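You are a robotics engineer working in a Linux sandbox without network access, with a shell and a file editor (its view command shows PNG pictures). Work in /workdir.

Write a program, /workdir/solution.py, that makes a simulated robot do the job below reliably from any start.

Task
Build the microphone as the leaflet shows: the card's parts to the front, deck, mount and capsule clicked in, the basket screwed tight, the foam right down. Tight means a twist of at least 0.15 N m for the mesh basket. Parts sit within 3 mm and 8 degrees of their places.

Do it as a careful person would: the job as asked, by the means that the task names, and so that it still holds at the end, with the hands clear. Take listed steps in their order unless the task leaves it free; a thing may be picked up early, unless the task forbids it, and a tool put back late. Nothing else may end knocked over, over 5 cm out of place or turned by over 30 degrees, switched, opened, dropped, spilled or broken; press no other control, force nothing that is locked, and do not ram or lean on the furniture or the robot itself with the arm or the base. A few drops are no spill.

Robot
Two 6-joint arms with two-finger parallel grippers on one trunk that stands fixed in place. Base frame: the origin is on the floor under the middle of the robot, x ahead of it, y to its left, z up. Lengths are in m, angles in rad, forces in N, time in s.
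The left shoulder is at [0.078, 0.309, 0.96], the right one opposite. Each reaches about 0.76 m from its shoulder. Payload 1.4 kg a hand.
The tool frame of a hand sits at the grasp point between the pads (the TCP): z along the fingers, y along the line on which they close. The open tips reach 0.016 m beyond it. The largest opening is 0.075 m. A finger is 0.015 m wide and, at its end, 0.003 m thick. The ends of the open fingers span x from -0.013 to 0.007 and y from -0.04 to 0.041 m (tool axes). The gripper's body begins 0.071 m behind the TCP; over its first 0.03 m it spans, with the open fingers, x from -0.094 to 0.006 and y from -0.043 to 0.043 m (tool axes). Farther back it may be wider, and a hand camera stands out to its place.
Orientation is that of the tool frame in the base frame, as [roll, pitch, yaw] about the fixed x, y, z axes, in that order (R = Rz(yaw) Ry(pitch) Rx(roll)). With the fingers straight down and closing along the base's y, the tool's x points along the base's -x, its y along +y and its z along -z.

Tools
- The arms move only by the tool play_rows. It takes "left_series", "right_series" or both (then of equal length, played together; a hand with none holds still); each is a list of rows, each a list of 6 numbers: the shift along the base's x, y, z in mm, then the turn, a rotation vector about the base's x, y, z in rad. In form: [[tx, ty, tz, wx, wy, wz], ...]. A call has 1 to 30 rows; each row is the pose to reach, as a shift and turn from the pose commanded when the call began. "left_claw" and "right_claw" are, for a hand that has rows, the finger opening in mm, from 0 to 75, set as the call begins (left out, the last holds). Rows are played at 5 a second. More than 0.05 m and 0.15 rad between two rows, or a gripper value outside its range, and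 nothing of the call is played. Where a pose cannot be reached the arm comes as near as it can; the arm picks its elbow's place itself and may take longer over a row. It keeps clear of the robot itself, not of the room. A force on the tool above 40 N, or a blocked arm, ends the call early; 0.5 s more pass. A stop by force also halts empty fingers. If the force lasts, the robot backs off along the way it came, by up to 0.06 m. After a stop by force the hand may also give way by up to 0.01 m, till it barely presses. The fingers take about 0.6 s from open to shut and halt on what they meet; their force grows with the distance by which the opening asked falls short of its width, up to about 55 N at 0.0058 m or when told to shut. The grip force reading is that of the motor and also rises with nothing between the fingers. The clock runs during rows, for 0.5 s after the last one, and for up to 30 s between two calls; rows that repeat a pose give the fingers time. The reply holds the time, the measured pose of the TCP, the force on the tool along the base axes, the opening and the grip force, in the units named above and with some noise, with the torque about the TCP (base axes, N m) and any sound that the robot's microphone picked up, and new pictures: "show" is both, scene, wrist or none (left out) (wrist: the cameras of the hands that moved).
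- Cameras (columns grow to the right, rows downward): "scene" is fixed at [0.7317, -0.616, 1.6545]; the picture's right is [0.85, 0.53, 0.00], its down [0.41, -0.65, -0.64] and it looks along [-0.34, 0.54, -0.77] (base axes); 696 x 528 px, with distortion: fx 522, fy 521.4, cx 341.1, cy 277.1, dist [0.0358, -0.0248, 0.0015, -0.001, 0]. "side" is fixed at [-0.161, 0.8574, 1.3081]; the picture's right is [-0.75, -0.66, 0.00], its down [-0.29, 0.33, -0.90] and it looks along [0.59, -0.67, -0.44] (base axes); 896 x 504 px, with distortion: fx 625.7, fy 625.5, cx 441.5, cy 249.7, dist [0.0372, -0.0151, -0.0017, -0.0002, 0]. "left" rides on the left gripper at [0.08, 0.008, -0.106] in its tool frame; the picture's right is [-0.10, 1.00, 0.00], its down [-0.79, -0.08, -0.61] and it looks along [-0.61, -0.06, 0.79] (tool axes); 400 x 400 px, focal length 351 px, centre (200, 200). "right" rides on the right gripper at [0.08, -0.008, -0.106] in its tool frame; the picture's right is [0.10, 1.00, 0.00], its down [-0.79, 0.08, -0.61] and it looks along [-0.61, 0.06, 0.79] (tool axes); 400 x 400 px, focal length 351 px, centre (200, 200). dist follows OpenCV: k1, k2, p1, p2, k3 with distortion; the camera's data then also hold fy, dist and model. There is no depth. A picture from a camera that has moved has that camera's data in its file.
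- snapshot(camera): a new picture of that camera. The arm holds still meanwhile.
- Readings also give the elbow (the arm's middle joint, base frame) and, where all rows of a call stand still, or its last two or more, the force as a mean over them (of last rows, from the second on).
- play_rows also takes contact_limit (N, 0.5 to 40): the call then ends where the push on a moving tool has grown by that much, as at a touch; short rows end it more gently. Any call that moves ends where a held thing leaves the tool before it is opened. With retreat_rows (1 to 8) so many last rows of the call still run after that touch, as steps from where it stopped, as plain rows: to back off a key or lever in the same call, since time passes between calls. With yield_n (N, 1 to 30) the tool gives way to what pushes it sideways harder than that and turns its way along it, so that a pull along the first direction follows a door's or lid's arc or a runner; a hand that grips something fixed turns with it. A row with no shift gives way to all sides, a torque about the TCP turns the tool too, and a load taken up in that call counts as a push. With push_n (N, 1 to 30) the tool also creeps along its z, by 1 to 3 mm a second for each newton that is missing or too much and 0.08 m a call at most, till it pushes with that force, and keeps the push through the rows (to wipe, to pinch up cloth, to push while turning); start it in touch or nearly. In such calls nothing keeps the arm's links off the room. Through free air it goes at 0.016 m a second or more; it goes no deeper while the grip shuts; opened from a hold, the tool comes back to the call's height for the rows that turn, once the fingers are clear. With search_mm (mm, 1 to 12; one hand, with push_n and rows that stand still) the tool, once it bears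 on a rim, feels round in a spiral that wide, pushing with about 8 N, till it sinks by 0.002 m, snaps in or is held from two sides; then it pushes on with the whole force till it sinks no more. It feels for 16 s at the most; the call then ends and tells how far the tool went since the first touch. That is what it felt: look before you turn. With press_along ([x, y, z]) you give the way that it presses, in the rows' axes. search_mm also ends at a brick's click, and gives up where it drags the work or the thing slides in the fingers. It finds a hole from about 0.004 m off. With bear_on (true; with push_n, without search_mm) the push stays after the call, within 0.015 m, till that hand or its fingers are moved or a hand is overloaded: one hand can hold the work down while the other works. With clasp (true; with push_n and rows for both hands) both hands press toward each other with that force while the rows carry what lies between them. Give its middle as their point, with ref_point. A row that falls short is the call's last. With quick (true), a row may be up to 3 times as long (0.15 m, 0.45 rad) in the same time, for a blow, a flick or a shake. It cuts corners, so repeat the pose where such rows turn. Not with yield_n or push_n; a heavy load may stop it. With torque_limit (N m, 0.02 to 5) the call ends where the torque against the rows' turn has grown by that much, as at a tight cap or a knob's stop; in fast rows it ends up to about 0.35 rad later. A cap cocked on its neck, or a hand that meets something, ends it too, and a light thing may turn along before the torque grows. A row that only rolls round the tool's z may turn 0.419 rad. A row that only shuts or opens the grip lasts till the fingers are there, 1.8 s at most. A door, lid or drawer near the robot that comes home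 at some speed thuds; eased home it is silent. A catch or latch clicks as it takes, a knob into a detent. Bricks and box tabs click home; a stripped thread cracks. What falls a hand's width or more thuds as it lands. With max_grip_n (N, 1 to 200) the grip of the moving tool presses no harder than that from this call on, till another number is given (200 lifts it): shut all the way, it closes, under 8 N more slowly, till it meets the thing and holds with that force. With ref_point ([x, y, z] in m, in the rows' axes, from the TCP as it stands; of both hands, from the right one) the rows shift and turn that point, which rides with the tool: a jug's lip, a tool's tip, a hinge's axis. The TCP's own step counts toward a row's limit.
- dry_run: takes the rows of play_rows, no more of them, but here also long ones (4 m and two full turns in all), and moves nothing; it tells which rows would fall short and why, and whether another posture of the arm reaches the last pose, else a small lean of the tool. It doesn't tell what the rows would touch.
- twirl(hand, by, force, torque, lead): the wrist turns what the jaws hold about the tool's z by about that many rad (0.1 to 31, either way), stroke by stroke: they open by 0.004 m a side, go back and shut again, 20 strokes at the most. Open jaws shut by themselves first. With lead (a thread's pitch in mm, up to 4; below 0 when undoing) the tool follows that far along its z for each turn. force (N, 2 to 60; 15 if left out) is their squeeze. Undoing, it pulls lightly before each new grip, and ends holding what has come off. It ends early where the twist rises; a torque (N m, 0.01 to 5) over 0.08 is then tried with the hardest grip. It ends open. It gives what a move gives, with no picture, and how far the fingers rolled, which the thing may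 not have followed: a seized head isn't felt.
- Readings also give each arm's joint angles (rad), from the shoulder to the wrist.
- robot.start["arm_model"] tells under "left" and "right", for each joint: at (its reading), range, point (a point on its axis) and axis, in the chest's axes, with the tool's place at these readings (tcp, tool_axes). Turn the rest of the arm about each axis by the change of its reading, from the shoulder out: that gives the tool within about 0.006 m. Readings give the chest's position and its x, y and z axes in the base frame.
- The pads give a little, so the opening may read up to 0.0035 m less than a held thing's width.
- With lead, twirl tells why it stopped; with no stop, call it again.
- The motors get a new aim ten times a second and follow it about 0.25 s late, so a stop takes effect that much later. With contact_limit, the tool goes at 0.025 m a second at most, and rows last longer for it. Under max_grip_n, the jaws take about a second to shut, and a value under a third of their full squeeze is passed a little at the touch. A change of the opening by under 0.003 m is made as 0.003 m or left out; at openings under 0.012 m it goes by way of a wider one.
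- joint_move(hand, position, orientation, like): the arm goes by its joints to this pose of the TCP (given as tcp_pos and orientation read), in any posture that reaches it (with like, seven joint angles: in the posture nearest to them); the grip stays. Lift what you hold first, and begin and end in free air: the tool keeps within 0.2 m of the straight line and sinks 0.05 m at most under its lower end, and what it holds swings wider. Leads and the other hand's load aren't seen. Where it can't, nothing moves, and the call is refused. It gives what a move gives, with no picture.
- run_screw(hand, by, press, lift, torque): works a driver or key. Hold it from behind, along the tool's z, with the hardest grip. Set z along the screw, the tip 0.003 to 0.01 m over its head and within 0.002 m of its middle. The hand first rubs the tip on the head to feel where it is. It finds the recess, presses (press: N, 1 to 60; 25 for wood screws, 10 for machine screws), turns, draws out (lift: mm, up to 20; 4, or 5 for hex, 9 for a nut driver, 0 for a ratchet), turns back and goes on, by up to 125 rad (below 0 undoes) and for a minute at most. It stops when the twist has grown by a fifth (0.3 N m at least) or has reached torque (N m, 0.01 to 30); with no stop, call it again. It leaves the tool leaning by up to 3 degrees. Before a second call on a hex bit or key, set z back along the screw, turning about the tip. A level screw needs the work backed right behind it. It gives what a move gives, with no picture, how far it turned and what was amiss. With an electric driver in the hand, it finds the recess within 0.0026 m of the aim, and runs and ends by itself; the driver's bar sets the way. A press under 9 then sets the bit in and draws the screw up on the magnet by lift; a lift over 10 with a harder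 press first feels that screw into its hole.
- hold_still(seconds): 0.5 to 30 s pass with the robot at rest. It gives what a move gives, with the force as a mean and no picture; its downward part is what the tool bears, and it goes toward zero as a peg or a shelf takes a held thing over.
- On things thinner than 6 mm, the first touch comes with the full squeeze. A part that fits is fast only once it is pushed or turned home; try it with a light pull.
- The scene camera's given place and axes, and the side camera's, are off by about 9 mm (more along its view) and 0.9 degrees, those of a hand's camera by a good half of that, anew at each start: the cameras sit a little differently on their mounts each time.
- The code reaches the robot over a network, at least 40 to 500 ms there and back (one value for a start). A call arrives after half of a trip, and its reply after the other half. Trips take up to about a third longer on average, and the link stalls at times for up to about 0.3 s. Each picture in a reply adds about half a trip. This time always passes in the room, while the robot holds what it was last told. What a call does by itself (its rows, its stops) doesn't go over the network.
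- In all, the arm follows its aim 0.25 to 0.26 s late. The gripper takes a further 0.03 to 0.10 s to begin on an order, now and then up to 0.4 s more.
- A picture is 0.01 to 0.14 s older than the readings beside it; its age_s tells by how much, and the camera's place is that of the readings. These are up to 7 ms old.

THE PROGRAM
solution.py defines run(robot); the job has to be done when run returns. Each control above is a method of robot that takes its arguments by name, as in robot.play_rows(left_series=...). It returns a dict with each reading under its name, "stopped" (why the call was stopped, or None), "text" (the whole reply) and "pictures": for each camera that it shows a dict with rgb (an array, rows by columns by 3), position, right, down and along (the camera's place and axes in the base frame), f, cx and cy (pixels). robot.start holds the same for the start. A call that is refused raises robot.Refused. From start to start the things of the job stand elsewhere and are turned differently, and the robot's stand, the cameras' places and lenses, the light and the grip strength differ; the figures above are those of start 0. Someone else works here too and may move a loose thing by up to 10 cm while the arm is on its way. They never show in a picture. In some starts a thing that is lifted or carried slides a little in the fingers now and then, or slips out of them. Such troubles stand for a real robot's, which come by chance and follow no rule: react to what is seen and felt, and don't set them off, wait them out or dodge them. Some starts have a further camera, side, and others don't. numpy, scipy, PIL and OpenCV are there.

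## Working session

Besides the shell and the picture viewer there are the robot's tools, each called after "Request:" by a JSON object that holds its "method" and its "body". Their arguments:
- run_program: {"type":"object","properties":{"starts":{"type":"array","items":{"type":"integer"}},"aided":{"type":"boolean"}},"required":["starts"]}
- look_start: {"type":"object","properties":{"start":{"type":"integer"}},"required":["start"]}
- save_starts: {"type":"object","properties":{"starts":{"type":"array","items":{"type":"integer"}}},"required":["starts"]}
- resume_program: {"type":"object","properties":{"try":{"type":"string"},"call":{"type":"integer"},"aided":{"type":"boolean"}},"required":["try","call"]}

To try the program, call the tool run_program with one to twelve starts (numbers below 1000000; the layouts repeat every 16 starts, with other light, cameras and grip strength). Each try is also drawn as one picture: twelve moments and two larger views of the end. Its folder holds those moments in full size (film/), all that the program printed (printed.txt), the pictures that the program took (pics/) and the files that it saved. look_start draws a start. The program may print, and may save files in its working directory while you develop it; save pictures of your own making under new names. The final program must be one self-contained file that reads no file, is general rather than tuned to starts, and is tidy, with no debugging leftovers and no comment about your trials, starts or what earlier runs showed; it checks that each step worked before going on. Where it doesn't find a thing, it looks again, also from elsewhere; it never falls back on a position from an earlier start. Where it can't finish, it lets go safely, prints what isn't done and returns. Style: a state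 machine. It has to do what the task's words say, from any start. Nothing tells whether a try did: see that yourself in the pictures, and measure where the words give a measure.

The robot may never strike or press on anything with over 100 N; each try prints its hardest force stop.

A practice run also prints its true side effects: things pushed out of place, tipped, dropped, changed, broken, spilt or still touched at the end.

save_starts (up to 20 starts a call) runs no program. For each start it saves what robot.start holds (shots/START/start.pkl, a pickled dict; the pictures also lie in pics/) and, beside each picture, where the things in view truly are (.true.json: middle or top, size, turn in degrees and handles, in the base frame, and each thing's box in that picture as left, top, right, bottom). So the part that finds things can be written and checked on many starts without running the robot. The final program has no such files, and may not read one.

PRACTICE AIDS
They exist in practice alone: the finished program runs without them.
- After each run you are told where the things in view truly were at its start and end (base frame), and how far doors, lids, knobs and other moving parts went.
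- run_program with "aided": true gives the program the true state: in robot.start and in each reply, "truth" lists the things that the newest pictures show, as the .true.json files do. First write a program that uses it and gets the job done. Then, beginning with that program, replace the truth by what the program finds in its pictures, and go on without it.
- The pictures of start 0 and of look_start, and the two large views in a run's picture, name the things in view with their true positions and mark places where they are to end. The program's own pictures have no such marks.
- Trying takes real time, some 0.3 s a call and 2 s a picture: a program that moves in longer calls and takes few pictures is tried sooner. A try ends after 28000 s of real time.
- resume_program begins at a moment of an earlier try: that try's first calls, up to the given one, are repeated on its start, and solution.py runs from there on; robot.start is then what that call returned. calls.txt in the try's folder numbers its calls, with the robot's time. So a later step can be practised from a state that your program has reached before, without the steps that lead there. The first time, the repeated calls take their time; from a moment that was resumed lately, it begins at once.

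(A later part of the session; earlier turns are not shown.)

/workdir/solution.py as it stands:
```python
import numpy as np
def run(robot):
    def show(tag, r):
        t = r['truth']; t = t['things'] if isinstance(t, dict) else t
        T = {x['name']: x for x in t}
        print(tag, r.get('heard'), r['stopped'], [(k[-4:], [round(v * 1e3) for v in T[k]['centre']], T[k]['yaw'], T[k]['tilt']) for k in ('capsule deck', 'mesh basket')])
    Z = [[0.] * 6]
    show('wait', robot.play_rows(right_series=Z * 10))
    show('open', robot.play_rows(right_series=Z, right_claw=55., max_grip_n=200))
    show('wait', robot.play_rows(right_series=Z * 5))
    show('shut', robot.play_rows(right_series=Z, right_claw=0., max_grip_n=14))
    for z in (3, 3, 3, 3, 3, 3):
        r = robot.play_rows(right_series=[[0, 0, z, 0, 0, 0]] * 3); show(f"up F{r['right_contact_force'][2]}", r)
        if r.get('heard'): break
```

```bash
cd /workdir && wc -l src/* && cat b.sh
```

```text
   174 src/m1_geom.py
   214 src/m2_arm.py
   189 src/m3_plan.py
   147 src/m4_shapes.py
   348 src/m5_vision.py
   162 src/m6_parts.py
   277 src/m7_find.py
   208 src/m8_bench.py
   231 src/m9_choose.py
   192 src/ma_hands.py
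   148 src/mb_scout.py
   231 src/mc_fitter.py
   164 src/md_job.py
  2685 total
#!/bin/bash
# usage: b.sh [statefile [extra.py]] -> traced build;  b.sh final -> plain build
cd /workdir
if [ "$1" = final ]; then cat src/m*.py > solution.py; else
cat src/m*.py dev/trace.py > solution.py
if [ -n "$1" ] && [ "$1" != - ]; then python3 -c "
import base64,sys,pickle;b=open('$1','rb').read();print('import base64\nSTATE=pickle.loads(base64.b64decode(%r))'%base64.b64encode(b));print('calls',pickle.loads(b)['calls'],file=sys.stderr)" >> solution.py; else echo "STATE=None" >> solution.py; fi
[ -n "$2" ] && cat $2 >> solution.py
fi
cd /tmp; python3 -c "exec(open('/workdir/solution.py').read())"
```

```bash
cd /workdir && cat src/m1_geom* src/m2_arm* src/m3_plan*
```

```text
"""Builds the microphone kit with two arms, guided by the cameras on their hands.

The arms are first calibrated against the kit's mat. Every part is found, and later followed in the hand and
on the microphone, by fitting its shape to the pictures. The state machine that runs the job is the class Job.
"""
import collections
import copy
import enum
import functools
import itertools
import re
from typing import NamedTuple

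import cv2
import numpy as np
from scipy.ndimage import gaussian_filter
from scipy.sparse.csgraph import dijkstra
from scipy.spatial import ConvexHull
from scipy.stats.qmc import Halton

# ----------------------------------------------------------------------------- rigid motions

X, Y, Z = np.eye(3)
ORIGIN = np.zeros(3)


def norm(v):
    return np.linalg.norm(v, axis=-1)


def unit(v):
    v = np.asarray(v, float)
    return v / np.maximum(norm(v), 1e-12)[..., None]


def rotation(vector):
    """Rotation matrices for rotation vectors."""
    v = np.asarray(vector, float)
    angle = np.maximum(norm(v), 1e-12)[..., None, None]
    cross = np.zeros(v.shape + (3,))
    cross[..., 2, 1], cross[..., 0, 2], cross[..., 1, 0] = v[..., 0], v[..., 1], v[..., 2]
    cross = (cross - np.swapaxes(cross, -1, -2)) / angle
    return np.eye(3) + np.sin(angle) * cross + (1 - np.cos(angle)) * (cross @ cross)


def rotation_vector(R):
    """Rotation vectors for rotation matrices that turn by less than half a turn."""
    v = np.stack([R[..., 2, 1] - R[..., 1, 2], R[..., 0, 2] - R[..., 2, 0], R[..., 1, 0] - R[..., 0, 1]], -1) / 2
    cos = (R[..., 0, 0] + R[..., 1, 1] + R[..., 2, 2] - 1) / 2
    return unit(v) * np.arctan2(norm(v), cos)[..., None]


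def about(axis, angle):
    return rotation(np.asarray(angle, float)[..., None] * axis)


def frame(position=ORIGIN, R=np.eye(3)):
    """Poses as 4 x 4 matrices."""
    position = np.asarray(position, float)
    T = np.zeros(np.broadcast_shapes(position.shape[:-1], R.shape[:-2]) + (4, 4))
    T[..., :3, :3], T[..., :3, 3], T[..., 3, 3] = R, position, 1
    return T


def turned(axis, angle):
    return frame(ORIGIN, about(axis, angle))


def small_motion(x):
    """The pose for a shift x[:3] and a rotation vector x[3:]."""
    return frame(x[..., :3], rotation(x[..., 3:6]))


def inverse(T):
    R = np.swapaxes(T[..., :3, :3], -1, -2)
    return frame(-(R @ T[..., :3, 3:])[..., 0], R)


def rigid(T):
    """T without the rounding errors that long chains of poses gather."""
    u, _, v = np.linalg.svd(T[:3, :3])
    return frame(T[:3, 3], u @ v)


def transform(T, points):
    return np.asarray(points, float) @ np.swapaxes(T[..., :3, :3], -1, -2) + (
        T[..., None, :3, 3] if np.ndim(points) > 1 else T[..., :3, 3])


def nudged(T, x):
    """T shifted by x[:3] and turned by x[3:] about its own origin, both in the outer axes."""
    return frame(T[..., :3, 3] + x[..., :3], rotation(x[..., 3:]) @ T[..., :3, :3])


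def difference(A, B):
    """The nudge that takes B to A."""
    turn = A[..., :3, :3] @ np.swapaxes(B[..., :3, :3], -1, -2)
    return np.concatenate([A[..., :3, 3] - B[..., :3, 3], rotation_vector(turn)], -1)


def shifted(T, shift):
    return frame(T[..., :3, 3] + shift, T[..., :3, :3])


def wrapped(angle, period=2 * np.pi):
    return (angle + period / 2) % period - period / 2


def heading(v):
    return np.arctan2(v[..., 1], v[..., 0])


def grid(*axes):
    """All combinations of the values on the axes, one flat array for each axis."""
    return [a.ravel() for a in np.meshgrid(*axes, indexing="ij")]


# ----------------------------------------------------------------------------- kinematics

HANDS = ("left", "right")
SHOULDER = {"left": np.array([0.06, 0.3, 0.96]), "right": np.array([0.06, -0.3, 0.96])}
JOINT_SIGN = {"left": np.array([-1., 1, 1, 1, -1, -1]), "right": np.ones(6)}
SHOULDER_REACH, UPPER_ARM, WRIST_LINK = 0.02, 0.264, 0.074
FOREARM = np.array([0.245, 0, 0.06])
WRIST_TO_TCP = np.array([0.044, 0, 0.1663])
FINGERS_DOWN = np.diag([-1., 1, -1])
JOINT_LOW = np.array([-2.3, -1.4, 0.42, -1.47, -1.35, -1.99])
JOINT_HIGH = np.array([2.3, 1.95, 2.92, 1.47, 1.35, 1.99])


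def chain(q):
    """Tool pose, joint places and joint axes in the shoulder's frame."""
    q = np.asarray(q, float)
    R1 = about(Z, q[..., 0])
    pitch = np.cumsum(q[..., 1:4], -1) - np.array([0, 0.5, 1]) * np.pi
    R2, R3, R4 = np.moveaxis(R1[..., None, :, :] @ about(Y, pitch), -3, 0)
    p2 = R1[..., 0] * SHOULDER_REACH
    p3 = p2 + R2[..., 2] * UPPER_ARM
    p4 = p3 + R3 @ FOREARM
    p5 = p4 - R4[..., 2] * WRIST_LINK
    R = R4 @ about(X, -q[..., 4]) @ about(Z, -q[..., 5]) @ FINGERS_DOWN
    places = np.stack([0 * p2, p2, p3, p4, p5, p5], -2)
    axes = np.stack([R1[..., 2], R1[..., 1], R1[..., 1], R1[..., 1], -R4[..., 0], R[..., 2]], -2)
    return frame(p5 + R @ WRIST_TO_TCP, R), places, axes


def jacobian(q, point=ORIGIN):
    """Shift of a point of the tool, and its turn, for each joint's turn."""
    tool, places, axes = chain(q)
    lever = (tool[..., :3, 3] + (tool[..., :3, :3] @ np.asarray(point)[..., None])[..., 0])[..., None, :] - places
    return np.swapaxes(np.concatenate([np.cross(axes, lever), axes], -1), -1, -2)


def solve_joints(T):
    """Joint angles for tool poses in the shoulder's frame; NaN where the arm is too short."""
    wrist = T[..., :3, 3] - T[..., :3, :3] @ WRIST_TO_TCP
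    q1 = heading(wrist)
    M = about(Z, -q1) @ T[..., :3, :3] @ FINGERS_DOWN
    q5 = np.arcsin(np.clip(M[..., 1, 2], -1, 1))
    q6 = np.arctan2(-M[..., 1, 0], M[..., 1, 1])
    pitch = np.arctan2(M[..., 0, 2], M[..., 2, 2])
    out = norm(wrist[..., :2]) - SHOULDER_REACH + WRIST_LINK * np.sin(pitch)
    up = wrist[..., 2] + WRIST_LINK * np.cos(pitch)
    forearm = norm(FOREARM)
    cos = (out ** 2 + up ** 2 - UPPER_ARM ** 2 - forearm ** 2) / (2 * UPPER_ARM * forearm)
    bend = np.where(np.abs(cos) < 1, np.arccos(np.clip(cos, -1, 1)), np.nan)
    q2 = np.arctan2(out, up) - np.arctan2(forearm * np.sin(bend), UPPER_ARM + forearm * np.cos(bend))
    q3 = bend + np.arctan2(FOREARM[2], FOREARM[0])
    return np.stack([q1, q2, q3, pitch + np.pi - q2 - q3, q5, q6], -1)


def tool_axes(azimuth, tilt, roll=0.0):
    """Fingers tilted from straight down toward the azimuth, then rolled about themselves."""
    return about(Z, azimuth) @ about(Y, -np.asarray(tilt)) @ FINGERS_DOWN @ about(Z, roll)


# ----------------------------------------------------------------------------- the arms

STIFFNESS = np.array([80., 80, 80, 10, 10, 10])
FRICTION_LAG = np.array([[7., 22, 14, 20, 18, 17], [7, 32, 20, 23, 18, 17]]) * 1e-3
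JOINT_JERK = np.array([1., 2, 2, 2.5, 2.5, 2.5]) * 1e-3
JOINT_SETS = np.array(list(itertools.product((0., 1.), repeat=6)))[1:]
HAND_MASS_CENTRE = np.array([-0.03, 0, -0.1])
WIDE_OPEN = 0.075

# What the readings leave out: joint offsets, the shoulder's and the camera's seats, and sag.
ARM_ERROR_MEAN = np.r_[np.zeros(10), -0.008, np.zeros(7), 0.028, 0.0, 0.125, 0.15, 0.15]
ARM_ERROR_SPREAD = np.r_[0.02, 0.02, 0.02, 0.045, 0.035, 0.035, [0.006] * 3, 0.006, 0.01, 0.002,
                         [0.005] * 3, [0.008] * 3, 0.02, 0.015, 0.05, 0.04, 0.03]


class Trouble(Exception):
    """A step did not work out."""


class Unknown:
    """A Gaussian belief about some numbers, with the best guess in value."""

    def __init__(self, spread, mean=0.0):
        self.root = np.diag(spread)
        self.mean = np.zeros(len(spread)) + mean
        self.value = self.mean.copy()


def compliance(q, point):
    """How far the TCP gives for each newton of an upright force at a point of the tool."""
    return norm(jacobian(q)[..., :3, :] @ (jacobian(q, point)[..., 2, :] / STIFFNESS)[..., None] @ np.ones(1))


def bent_joints(motors, errors):
    """True joint angles for motor angles, given the arm's errors."""
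    tool, places, axes = chain(motors)
    levers = transform(tool, HAND_MASS_CENTRE)[..., None, :] - places
    load = (axes * np.cross(levers, -Z)).sum(-1)
    return motors + errors[..., :6] + load * np.insert(errors[..., 18:], 0, 0, -1)


class Arm:
    """One arm: its readings, its last command and the calibration that links them to the room."""

    def __init__(self, hand, reply):
        self.hand = hand
        self.errors = Unknown(ARM_ERROR_SPREAD, ARM_ERROR_MEAN)
        self.trim = np.eye(4)
        self.lag = FRICTION_LAG
        self.read(reply)
        self.command = self.motors
        picture = reply["pictures"][hand]
        camera = frame(picture["position"], np.array([picture[k] for k in ("right", "down", "along")]).T)
        self.mount = inverse(self.nominal_pose(self.motors)) @ camera
        self.held, self.grip, self.width, self.burden = None, np.eye(4), 0.0, 0.0

    def _read_motors(self, reply):
        q = np.array(reply[self.hand + "_joint angles"])[[0, 1, 3, 4, 5, 6]]
        q = (q - [0, 0, 0, 0, np.pi / 2, 0]) * JOINT_SIGN[self.hand]
        roll, pitch, yaw = reply[self.hand + "_orientation"]
        pose = frame(reply[self.hand + "_tcp_pos"], about(Z, yaw) @ about(Y, pitch) @ about(X, roll))
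        weight = np.array([7., 7, 7, 1, 1, 1])
        A = np.vstack([jacobian(q) * weight[:, None], np.eye(6)])
        b = np.r_[difference(pose, self.nominal_pose(q)) * weight, np.zeros(6)]
        return q + np.linalg.lstsq(A, b, rcond=None)[0]

    def read(self, reply):
        self.motors = self._read_motors(reply)
        self.opening = reply[self.hand + "_grip_width"]
        self.force = np.array(reply[self.hand + "_contact_force"])
        self.torque = np.array(reply[self.hand + "_wrist_torque"])

    def nominal_pose(self, motors):
        return shifted(chain(motors)[0], SHOULDER[self.hand])

    def base(self, errors=None):
        errors = self.errors.value if errors is None else errors
        return shifted(small_motion(errors[..., 6:12]), SHOULDER[self.hand])

    def camera_seat(self, errors=None):
        errors = self.errors.value if errors is None else errors
        return self.mount @ small_motion(errors[..., 12:18])

    def joints(self):
        return bent_joints(self.motors, self.errors.value)

    def pose(self, q=None):
        return self.base() @ chain(self.joints() if q is None else q)[0] @ self.trim

    def motors_for(self, q):
        motors = q - self.errors.value[:6]
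        return motors - (bent_joints(motors, self.errors.value) - q)

    def solve(self, poses):
        """True joint angles for tool poses, and how far they stay within the joints' ranges."""
        q = solve_joints(inverse(self.base()) @ poses @ inverse(self.trim))
        motors = q - self.errors.value[:6]
        room = np.minimum(motors - JOINT_LOW, JOINT_HIGH - motors).min(-1)
        return np.nan_to_num(q), np.nan_to_num(room, nan=-1.0)

    def joints_for(self, poses):
        q, room = self.solve(poses)
        if np.min(room) < -0.03:
            raise Trouble("a pose is out of reach")
        return q


class Rig:
    """Both arms, driven in joint space through the robot's pose rows."""

    def __init__(self, robot):
        self.robot = robot
        self.reply = robot.start
        self.arms = {hand: Arm(hand, robot.start) for hand in HANDS}
        self.sounds = collections.Counter()

    def other(self, arm):
        return next(a for a in self.arms.values() if a is not arm)

    def call(self, control, **arguments):
        self.reply = getattr(self.robot, control)(**arguments)
        for arm in self.arms.values():
            arm.read(self.reply)
        self.sounds.update(re.findall(r"\w+", str(self.reply.get("heard"))))
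        return self.reply

    def clips(self):
        """How many clips are fast, going by the sounds of their catching and letting go."""
        return self.sounds["snap"] - self.sounds["pop"]

    def synchronise(self, arm):
        """Make the robot's idea of the commanded pose the same as this program's."""
        motors = np.clip(arm.motors, JOINT_LOW - 0.04, JOINT_HIGH + 0.04)
        T = arm.nominal_pose(motors)
        angles = [np.arctan2(T[2, 1], T[2, 2]), -np.arcsin(T[2, 0]), np.arctan2(T[1, 0], T[0, 0])]
        arm.command, arm.burden = motors, 0.0
        self.call("joint_move", hand=arm.hand, position=T[:3, 3].tolist(), orientation=[float(a) for a in angles],
                  like=list(self.reply[arm.hand + "_joint angles"]))

    def play(self, arm, commands, **options):
        """Play motor commands, one for each row. Returns why the robot stopped early, or None."""
        commands = np.clip(commands, JOINT_LOW - 0.04, JOINT_HIGH + 0.04)
        rows = [arm.command]
        for command in commands:
            step = difference(arm.nominal_pose(command), arm.nominal_pose(rows[-1]))
            parts = 1 + int(max(norm(step[:3]) / 0.042, norm(step[3:]) / 0.13))
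            rows.extend(np.linspace(rows[-1], command, parts + 1)[1:])
        for first in range(1, len(rows), 30):
            batch = np.array(rows[first:first + 30])
            series = difference(arm.nominal_pose(batch), arm.nominal_pose(arm.command)) * [1e3, 1e3, 1e3, 1, 1, 1]
            reply = self.call("play_rows", **{arm.hand + "_series": series.tolist()}, **options)
            arm.command = batch[-1]
            if reply["stopped"] or "out of reach" in reply["text"]:
                self.synchronise(arm)
                return reply["stopped"] or "out of reach"
        return None

    def follow(self, arm, path, push=None, free=True, **options):
        """Move along true joint angles, leading each joint by what its friction and its load hold back.

        push is a force and torque on the tool's surroundings, for each row, that is kept up at the end.
        After a free move, what the joints fell short by improves the estimate of their friction.
        """
        path = np.asarray(path)
        steps = np.diff([arm.joints(), *path], axis=0)
        way = np.sign(steps) * (np.abs(steps).sum(0) > 0.0015)
        motors = arm.motors_for(path)
        wrench = np.r_[Z * arm.burden, ORIGIN] + (0 if push is None else push)
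        strained = motors + np.einsum("...ij,...i->...j", jacobian(path), wrench) / STIFFNESS
        commands = strained + np.where(way > 0, arm.lag[0], arm.lag[1]) * way
        stopped = self.play(arm, [*commands, commands[-1], commands[-1], *[strained[-1]] * (1 + bool(arm.burden))], **options)
        if stopped:
            raise Trouble(f"a move ended early ({stopped})")
        if free and push is None and not arm.burden:
            short = np.clip((motors[-1] - arm.motors) * way[-1], -0.01, 0.01)
            arm.lag = np.clip(arm.lag + 0.7 * short * [way[-1] > 0, way[-1] < 0], -0.005, 0.055)

    def glide(self, arm, goal, step=0.01, **options):
        """Move the tool to a pose in a straight line."""
        start = arm.pose()
        change = difference(goal, start)
        rows = 2 + int((norm(change[:3]) + 0.1 * norm(change[3:])) / step)
        t = np.linspace(0, 1, rows + 1)[1:, None]
        self.follow(arm, arm.joints_for(nudged(start, change * (1.5 * t - 0.5 * t ** 3))), **options)

    def settle(self, arm, goal, point=ORIGIN, tolerance=0.0005, tries=8, upright=0.7):
        """Bring a point of the tool to its place by small steps of as few joints as will do."""
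        weight = np.array([1, 1, upright, 0.03, 0.03, 0.03])
        for _ in range(tries):
            error = difference(goal @ frame(point), arm.pose() @ frame(point)) * weight
            J = jacobian(arm.joints(), point) * weight[:, None]
            used = J * JOINT_SETS[:, None]
            steps = np.linalg.solve(np.swapaxes(used, 1, 2) @ used + 1e-5 * np.eye(6), (error @ used)[..., None])[..., 0]
            left = np.hypot(norm(steps @ J.T - error), norm(JOINT_SETS * norm(J.T) * JOINT_JERK))
            if norm(error) < max(tolerance, left.min()):
                break
            self.follow(arm, [arm.joints() + steps[left.argmin()]])
        return norm(difference(goal @ frame(point), arm.pose() @ frame(point))[:3])

    def relax(self, arm):
        """Take the strain out of the joints."""
        arm.burden = 0.0
        self.play(arm, np.linspace(arm.command, arm.motors, 5)[1:])

    def grip(self, arm, opening, force=200, rows=1):
        options = {arm.hand + "_claw": float(np.clip(opening, 0, WIDE_OPEN) * 1e3), "max_grip_n": force}
        return self.play(arm, [arm.command] * rows, **options)

    def photograph(self, *arms):
        """New pictures from these arms' cameras."""
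        rows = {arm.hand + "_series": [[0.0] * 6] for arm in arms}
        return self.call("play_rows", show="wrist", **rows)["pictures"]


# ----------------------------------------------------------------------------- keeping clear

TABLE, MAT = 0.76, 0.769
FINGER_TIP, FINGER_FRONT = 0.0162, 0.0068
FINGER_LEVELS = np.array([16.2, 12, 8, 3.5, -1, -5.5, -10, -16, -24, -36, -51, -66]) / 1e3


class Block:
    """A box, or a cylinder about its z axis, that is in the way."""

    def __init__(self, pose, half, round_=False):
        self.pose, self.half, self.round = pose, np.asarray(half, float), round_

    def moved(self, pose):
        return Block(pose @ self.pose, self.half, self.round)

    def top(self):
        return self.pose[2, 3] + np.abs(self.pose[2, :3]) @ self.half

    def skin(self):
        """Points on the block's edges and sides."""
        if self.round:
            angle = np.linspace(0, 2 * np.pi, 6 + int(self.half[0] / 0.003), endpoint=False)
            ring = np.c_[np.cos(angle), np.sin(angle)]
        else:
            ring = np.array(list(itertools.product((-1, 0, 1), repeat=2)))
        levels = np.linspace(-1, 1, 2 + int(self.half[2] / 0.015))
        return transform(self.pose, np.array([(*point, z) for point in ring for z in levels]) * self.half)

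    def distance(self, points):
        local = np.abs((points - self.pose[:3, 3]) @ self.pose[:3, :3])
        if self.round:
            beyond = np.stack([norm(local[..., :2]), local[..., 2]], -1) - self.half[1:]
        else:
            beyond = local - self.half
        return norm(np.maximum(beyond, 0)) + np.minimum(beyond.max(-1), 0)


def box_between(low, high, pose=np.eye(4)):
    low, high = np.array(low), np.array(high)
    return Block(pose @ frame((low + high) / 2), (high - low) / 2)


ROBOT_STAND = [box_between((-0.15, -0.45, 0), (0.13, 0.45, 0.91)), Block(frame((0, 0, 1)), (0.06, 0.06, 1), True)]
TABLE_TOP = box_between((0.2, -1, 0), (1.2, 1, TABLE))


def finger_back(z):
    return -0.0067 - 0.695 * (FINGER_TIP - z)


def finger_thickness(z):
    return np.interp(z, [-0.064, -0.0097, FINGER_TIP], [0.0295, 0.007, 0.0025])


def finger_balls(opening):
    """Points on the edges and faces of both fingers, as balls of no size in the tool frame."""
    balls = []
    for z, side in itertools.product(FINGER_LEVELS, (-1, 1)):
        inner, outer = side * opening / 2, side * (opening / 2 + finger_thickness(z))
        balls += [(x, inner, z, 0) for x in np.linspace(finger_back(z), FINGER_FRONT, 3 if z > -0.02 else 5)]
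        balls += [(FINGER_FRONT, outer, z, 0), (finger_back(z), (inner + outer) / 2, z, 0)]
    return np.array(balls)


def hand_balls(arm):
    """Balls that cover the gripper's body and its camera, in the tool frame."""
    camera = transform(arm.mount, [0, 0, -0.011])
    balls = [(x, y, -0.087, 0.018) for x in (-0.08, -0.055, -0.03, -0.006) for y in (-0.04, -0.013, 0.013, 0.04)]
    balls += [(-0.044, 0, z, 0.042) for z in (-0.12, -0.15)] + [(*camera, 0.032)]
    balls += [(*point, 0.017) for point in np.linspace([-0.005, 0, -0.15], camera, 4)[:-1]]
    return np.array(balls)


def placed_balls(arm, q, balls):
    """Centres and radii of the given tool-frame balls, followed by those that cover the arm's links."""
    tool, places, _ = chain(q)
    links = [places[..., a, None, :] + (places[..., b, None, :] - places[..., a, None, :]) * t[:, None]
             for a, b, t in ((1, 2, np.linspace(0.3, 1, 4)), (2, 3, np.linspace(0.2, 1, 5)), (3, 4, np.ones(1)))]
    centres = np.concatenate([transform(tool, balls[:, :3]), *links], -2)
    return transform(arm.base(), centres), np.r_[balls[:, 3], [0.05] * 7, [0.043] * 3]


class Space:
    """The room as one arm meets it, with a given finger opening and load."""

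    def __init__(self, arm, blocks, other=None, opening=None, load=None):
        self.arm, self.blocks = arm, blocks
        self.balls = np.vstack([finger_balls(arm.opening if opening is None else opening), hand_balls(arm)]
                               + ([] if load is None else [load]))
        self.other = other

    def clearance(self, q):
        q = np.asarray(q)
        if q.ndim > 1 and len(q) > 1000:
            return np.concatenate([self.clearance(part) for part in np.array_split(q, 1 + len(q) // 1000)])
        centres, radii = placed_balls(self.arm, q, self.balls)
        gap = np.full(q.shape[:-1], 0.05)
        for group in (radii == 0, radii > 0):
            points = centres[..., group, :]
            middle = points.mean(-2)
            reach = norm(points - middle[..., None, :]).max(-1) + radii[group].max()
            for block in self.blocks:
                near = block.distance(middle) - reach < gap
                gap[near] = np.minimum(gap[near], (block.distance(points[near]) - radii[group]).min(-1))
        outer = centres[..., :-10, :]
        for block in ROBOT_STAND:
            gap = np.minimum(gap, (block.distance(outer) - radii[:-10]).min(-1))
        own = norm(outer[..., ::4, None, :] - centres[..., None, -10:-3, :]) - radii[:-10:4, None] - radii[-10:-3]
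        gap = np.minimum(gap, own.min((-1, -2)) + 0.01)
        if self.other is not None:
            coarse = (radii > 0) | (np.arange(len(radii)) % 4 == 0)
            a, b = centres[..., coarse, :], self.other[0]
            apart = np.sqrt(np.maximum((a * a).sum(-1)[..., None] + (b * b).sum(-1) - 2 * a @ b.T, 0))
            gap = np.minimum(gap, (apart - radii[coarse, None] - self.other[1]).min((-1, -2)) - 0.012)
        return gap

    def is_free(self, a, b, margin):
        """Whether the straight joint path keeps the margin, which may be less close to its ends."""
        t = np.linspace(0, 1, 3 + int(travel(a, b) / 0.014))
        gaps = self.clearance(a + (b - a) * t[:, None])
        along = t * travel(a, b)
        needed = np.minimum(margin, np.minimum(gaps[0] + 0.2 * along, gaps[-1] + 0.2 * along[::-1]) - 0.002)
        return bool(np.all(gaps >= needed))

    def exits(self, q):
        """Joint angles with the hand raised or drawn back from where it is at q."""
        pose = self.arm.pose(q)
        ways = np.array([Z, -pose[:3, 2], unit(Z - pose[:3, 2]), unit(Z - X)])
        exits, room = self.arm.solve(shifted(pose, np.vstack([ways * distance for distance in (0.03, 0.07, 0.12)])))
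        return exits[room > 0.02]

    def route(self, start, goal, margin=0.025):
        """Corners of a free joint path from start to goal, or None."""
        if self.is_free(start, goal, margin):
            return [start, goal]
        random = np.random.default_rng(0)
        spread = random.uniform(0.08, 0.45, (400, 1))
        vias = start + (goal - start) * random.uniform(0, 1, (400, 1)) + random.normal(size=(400, 6)) * spread
        vias += np.array([0, -0.35, 0, 0.1, 0, 0]) * random.uniform(0, 5, (400, 1)) * spread
        vias = np.clip(vias, JOINT_LOW + 0.08, JOINT_HIGH - 0.08)
        vias = vias[self.clearance(vias) > margin + 0.003]
        vias = vias[np.argsort(travel(start, vias) + travel(vias, goal))]
        nodes = np.vstack([start, goal, self.exits(start), self.exits(goal), vias[:15], vias[15::12]])
        lengths = travel(nodes[:, None], nodes[None]) + 0.04
        tried = set()
        while len(tried) < 400:
            before = dijkstra(lengths, indices=0, return_predecessors=True)[1]
            if before[1] < 0:
                break
            path = [1]
            while path[-1]:
                path.append(before[path[-1]])
            for a, b in zip(path[1:], path):
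                if (a, b) not in tried and not self.is_free(nodes[a], nodes[b], margin):
                    lengths[a, b] = lengths[b, a] = np.inf
                tried.add((a, b))
                if np.isinf(lengths[a, b]):
                    break
            else:
                return list(nodes[path[::-1]])
        return self.route(start, goal, margin / 2) if margin > 0.015 else None


def travel(a, b):
    """Roughly how far the hand goes between two sets of joint angles."""
    return norm((np.asarray(b) - a) * [0.5, 0.5, 0.42, 0.26, 0.2, 0.13])


def sampled(corners, step):
    """A joint path cut into rows, slower at both ends."""
    lengths = np.r_[0, np.cumsum([travel(a, b) for a, b in zip(corners, corners[1:])])]
    t = np.linspace(0, 1, 3 + int(1.3 * lengths[-1] / step))[1:]
    along = (0.4 * t + 0.6 * t * t * (3 - 2 * t)) * lengths[-1]
    return np.stack([np.interp(along, lengths, column) for column in np.transpose(corners)], -1)


def camera_poses(arm, target, distances, pixel, count=1500):
    """Reachable joint angles at which the hand's camera has the target at that pixel, and the lines of sight."""
    random = np.random.default_rng(1)
    azimuth = heading(target - SHOULDER[arm.hand]) + random.uniform(-1.2, 1.2, count)
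    axes = tool_axes(azimuth, random.uniform(-0.5, 1.6, count), random.uniform(-1.5, 1.5, count))
    seat = arm.camera_seat()
    ray = seat[:3, :3] @ unit([*((np.array(pixel) - 200) / 351), 1])
    spot = seat[:3, 3] + ray * random.uniform(*distances, (count, 1))
    q, room = arm.solve(frame(target - (axes @ spot[..., None])[..., 0], axes))
    return q[room > 0.05], (axes @ ray)[room > 0.05]
```

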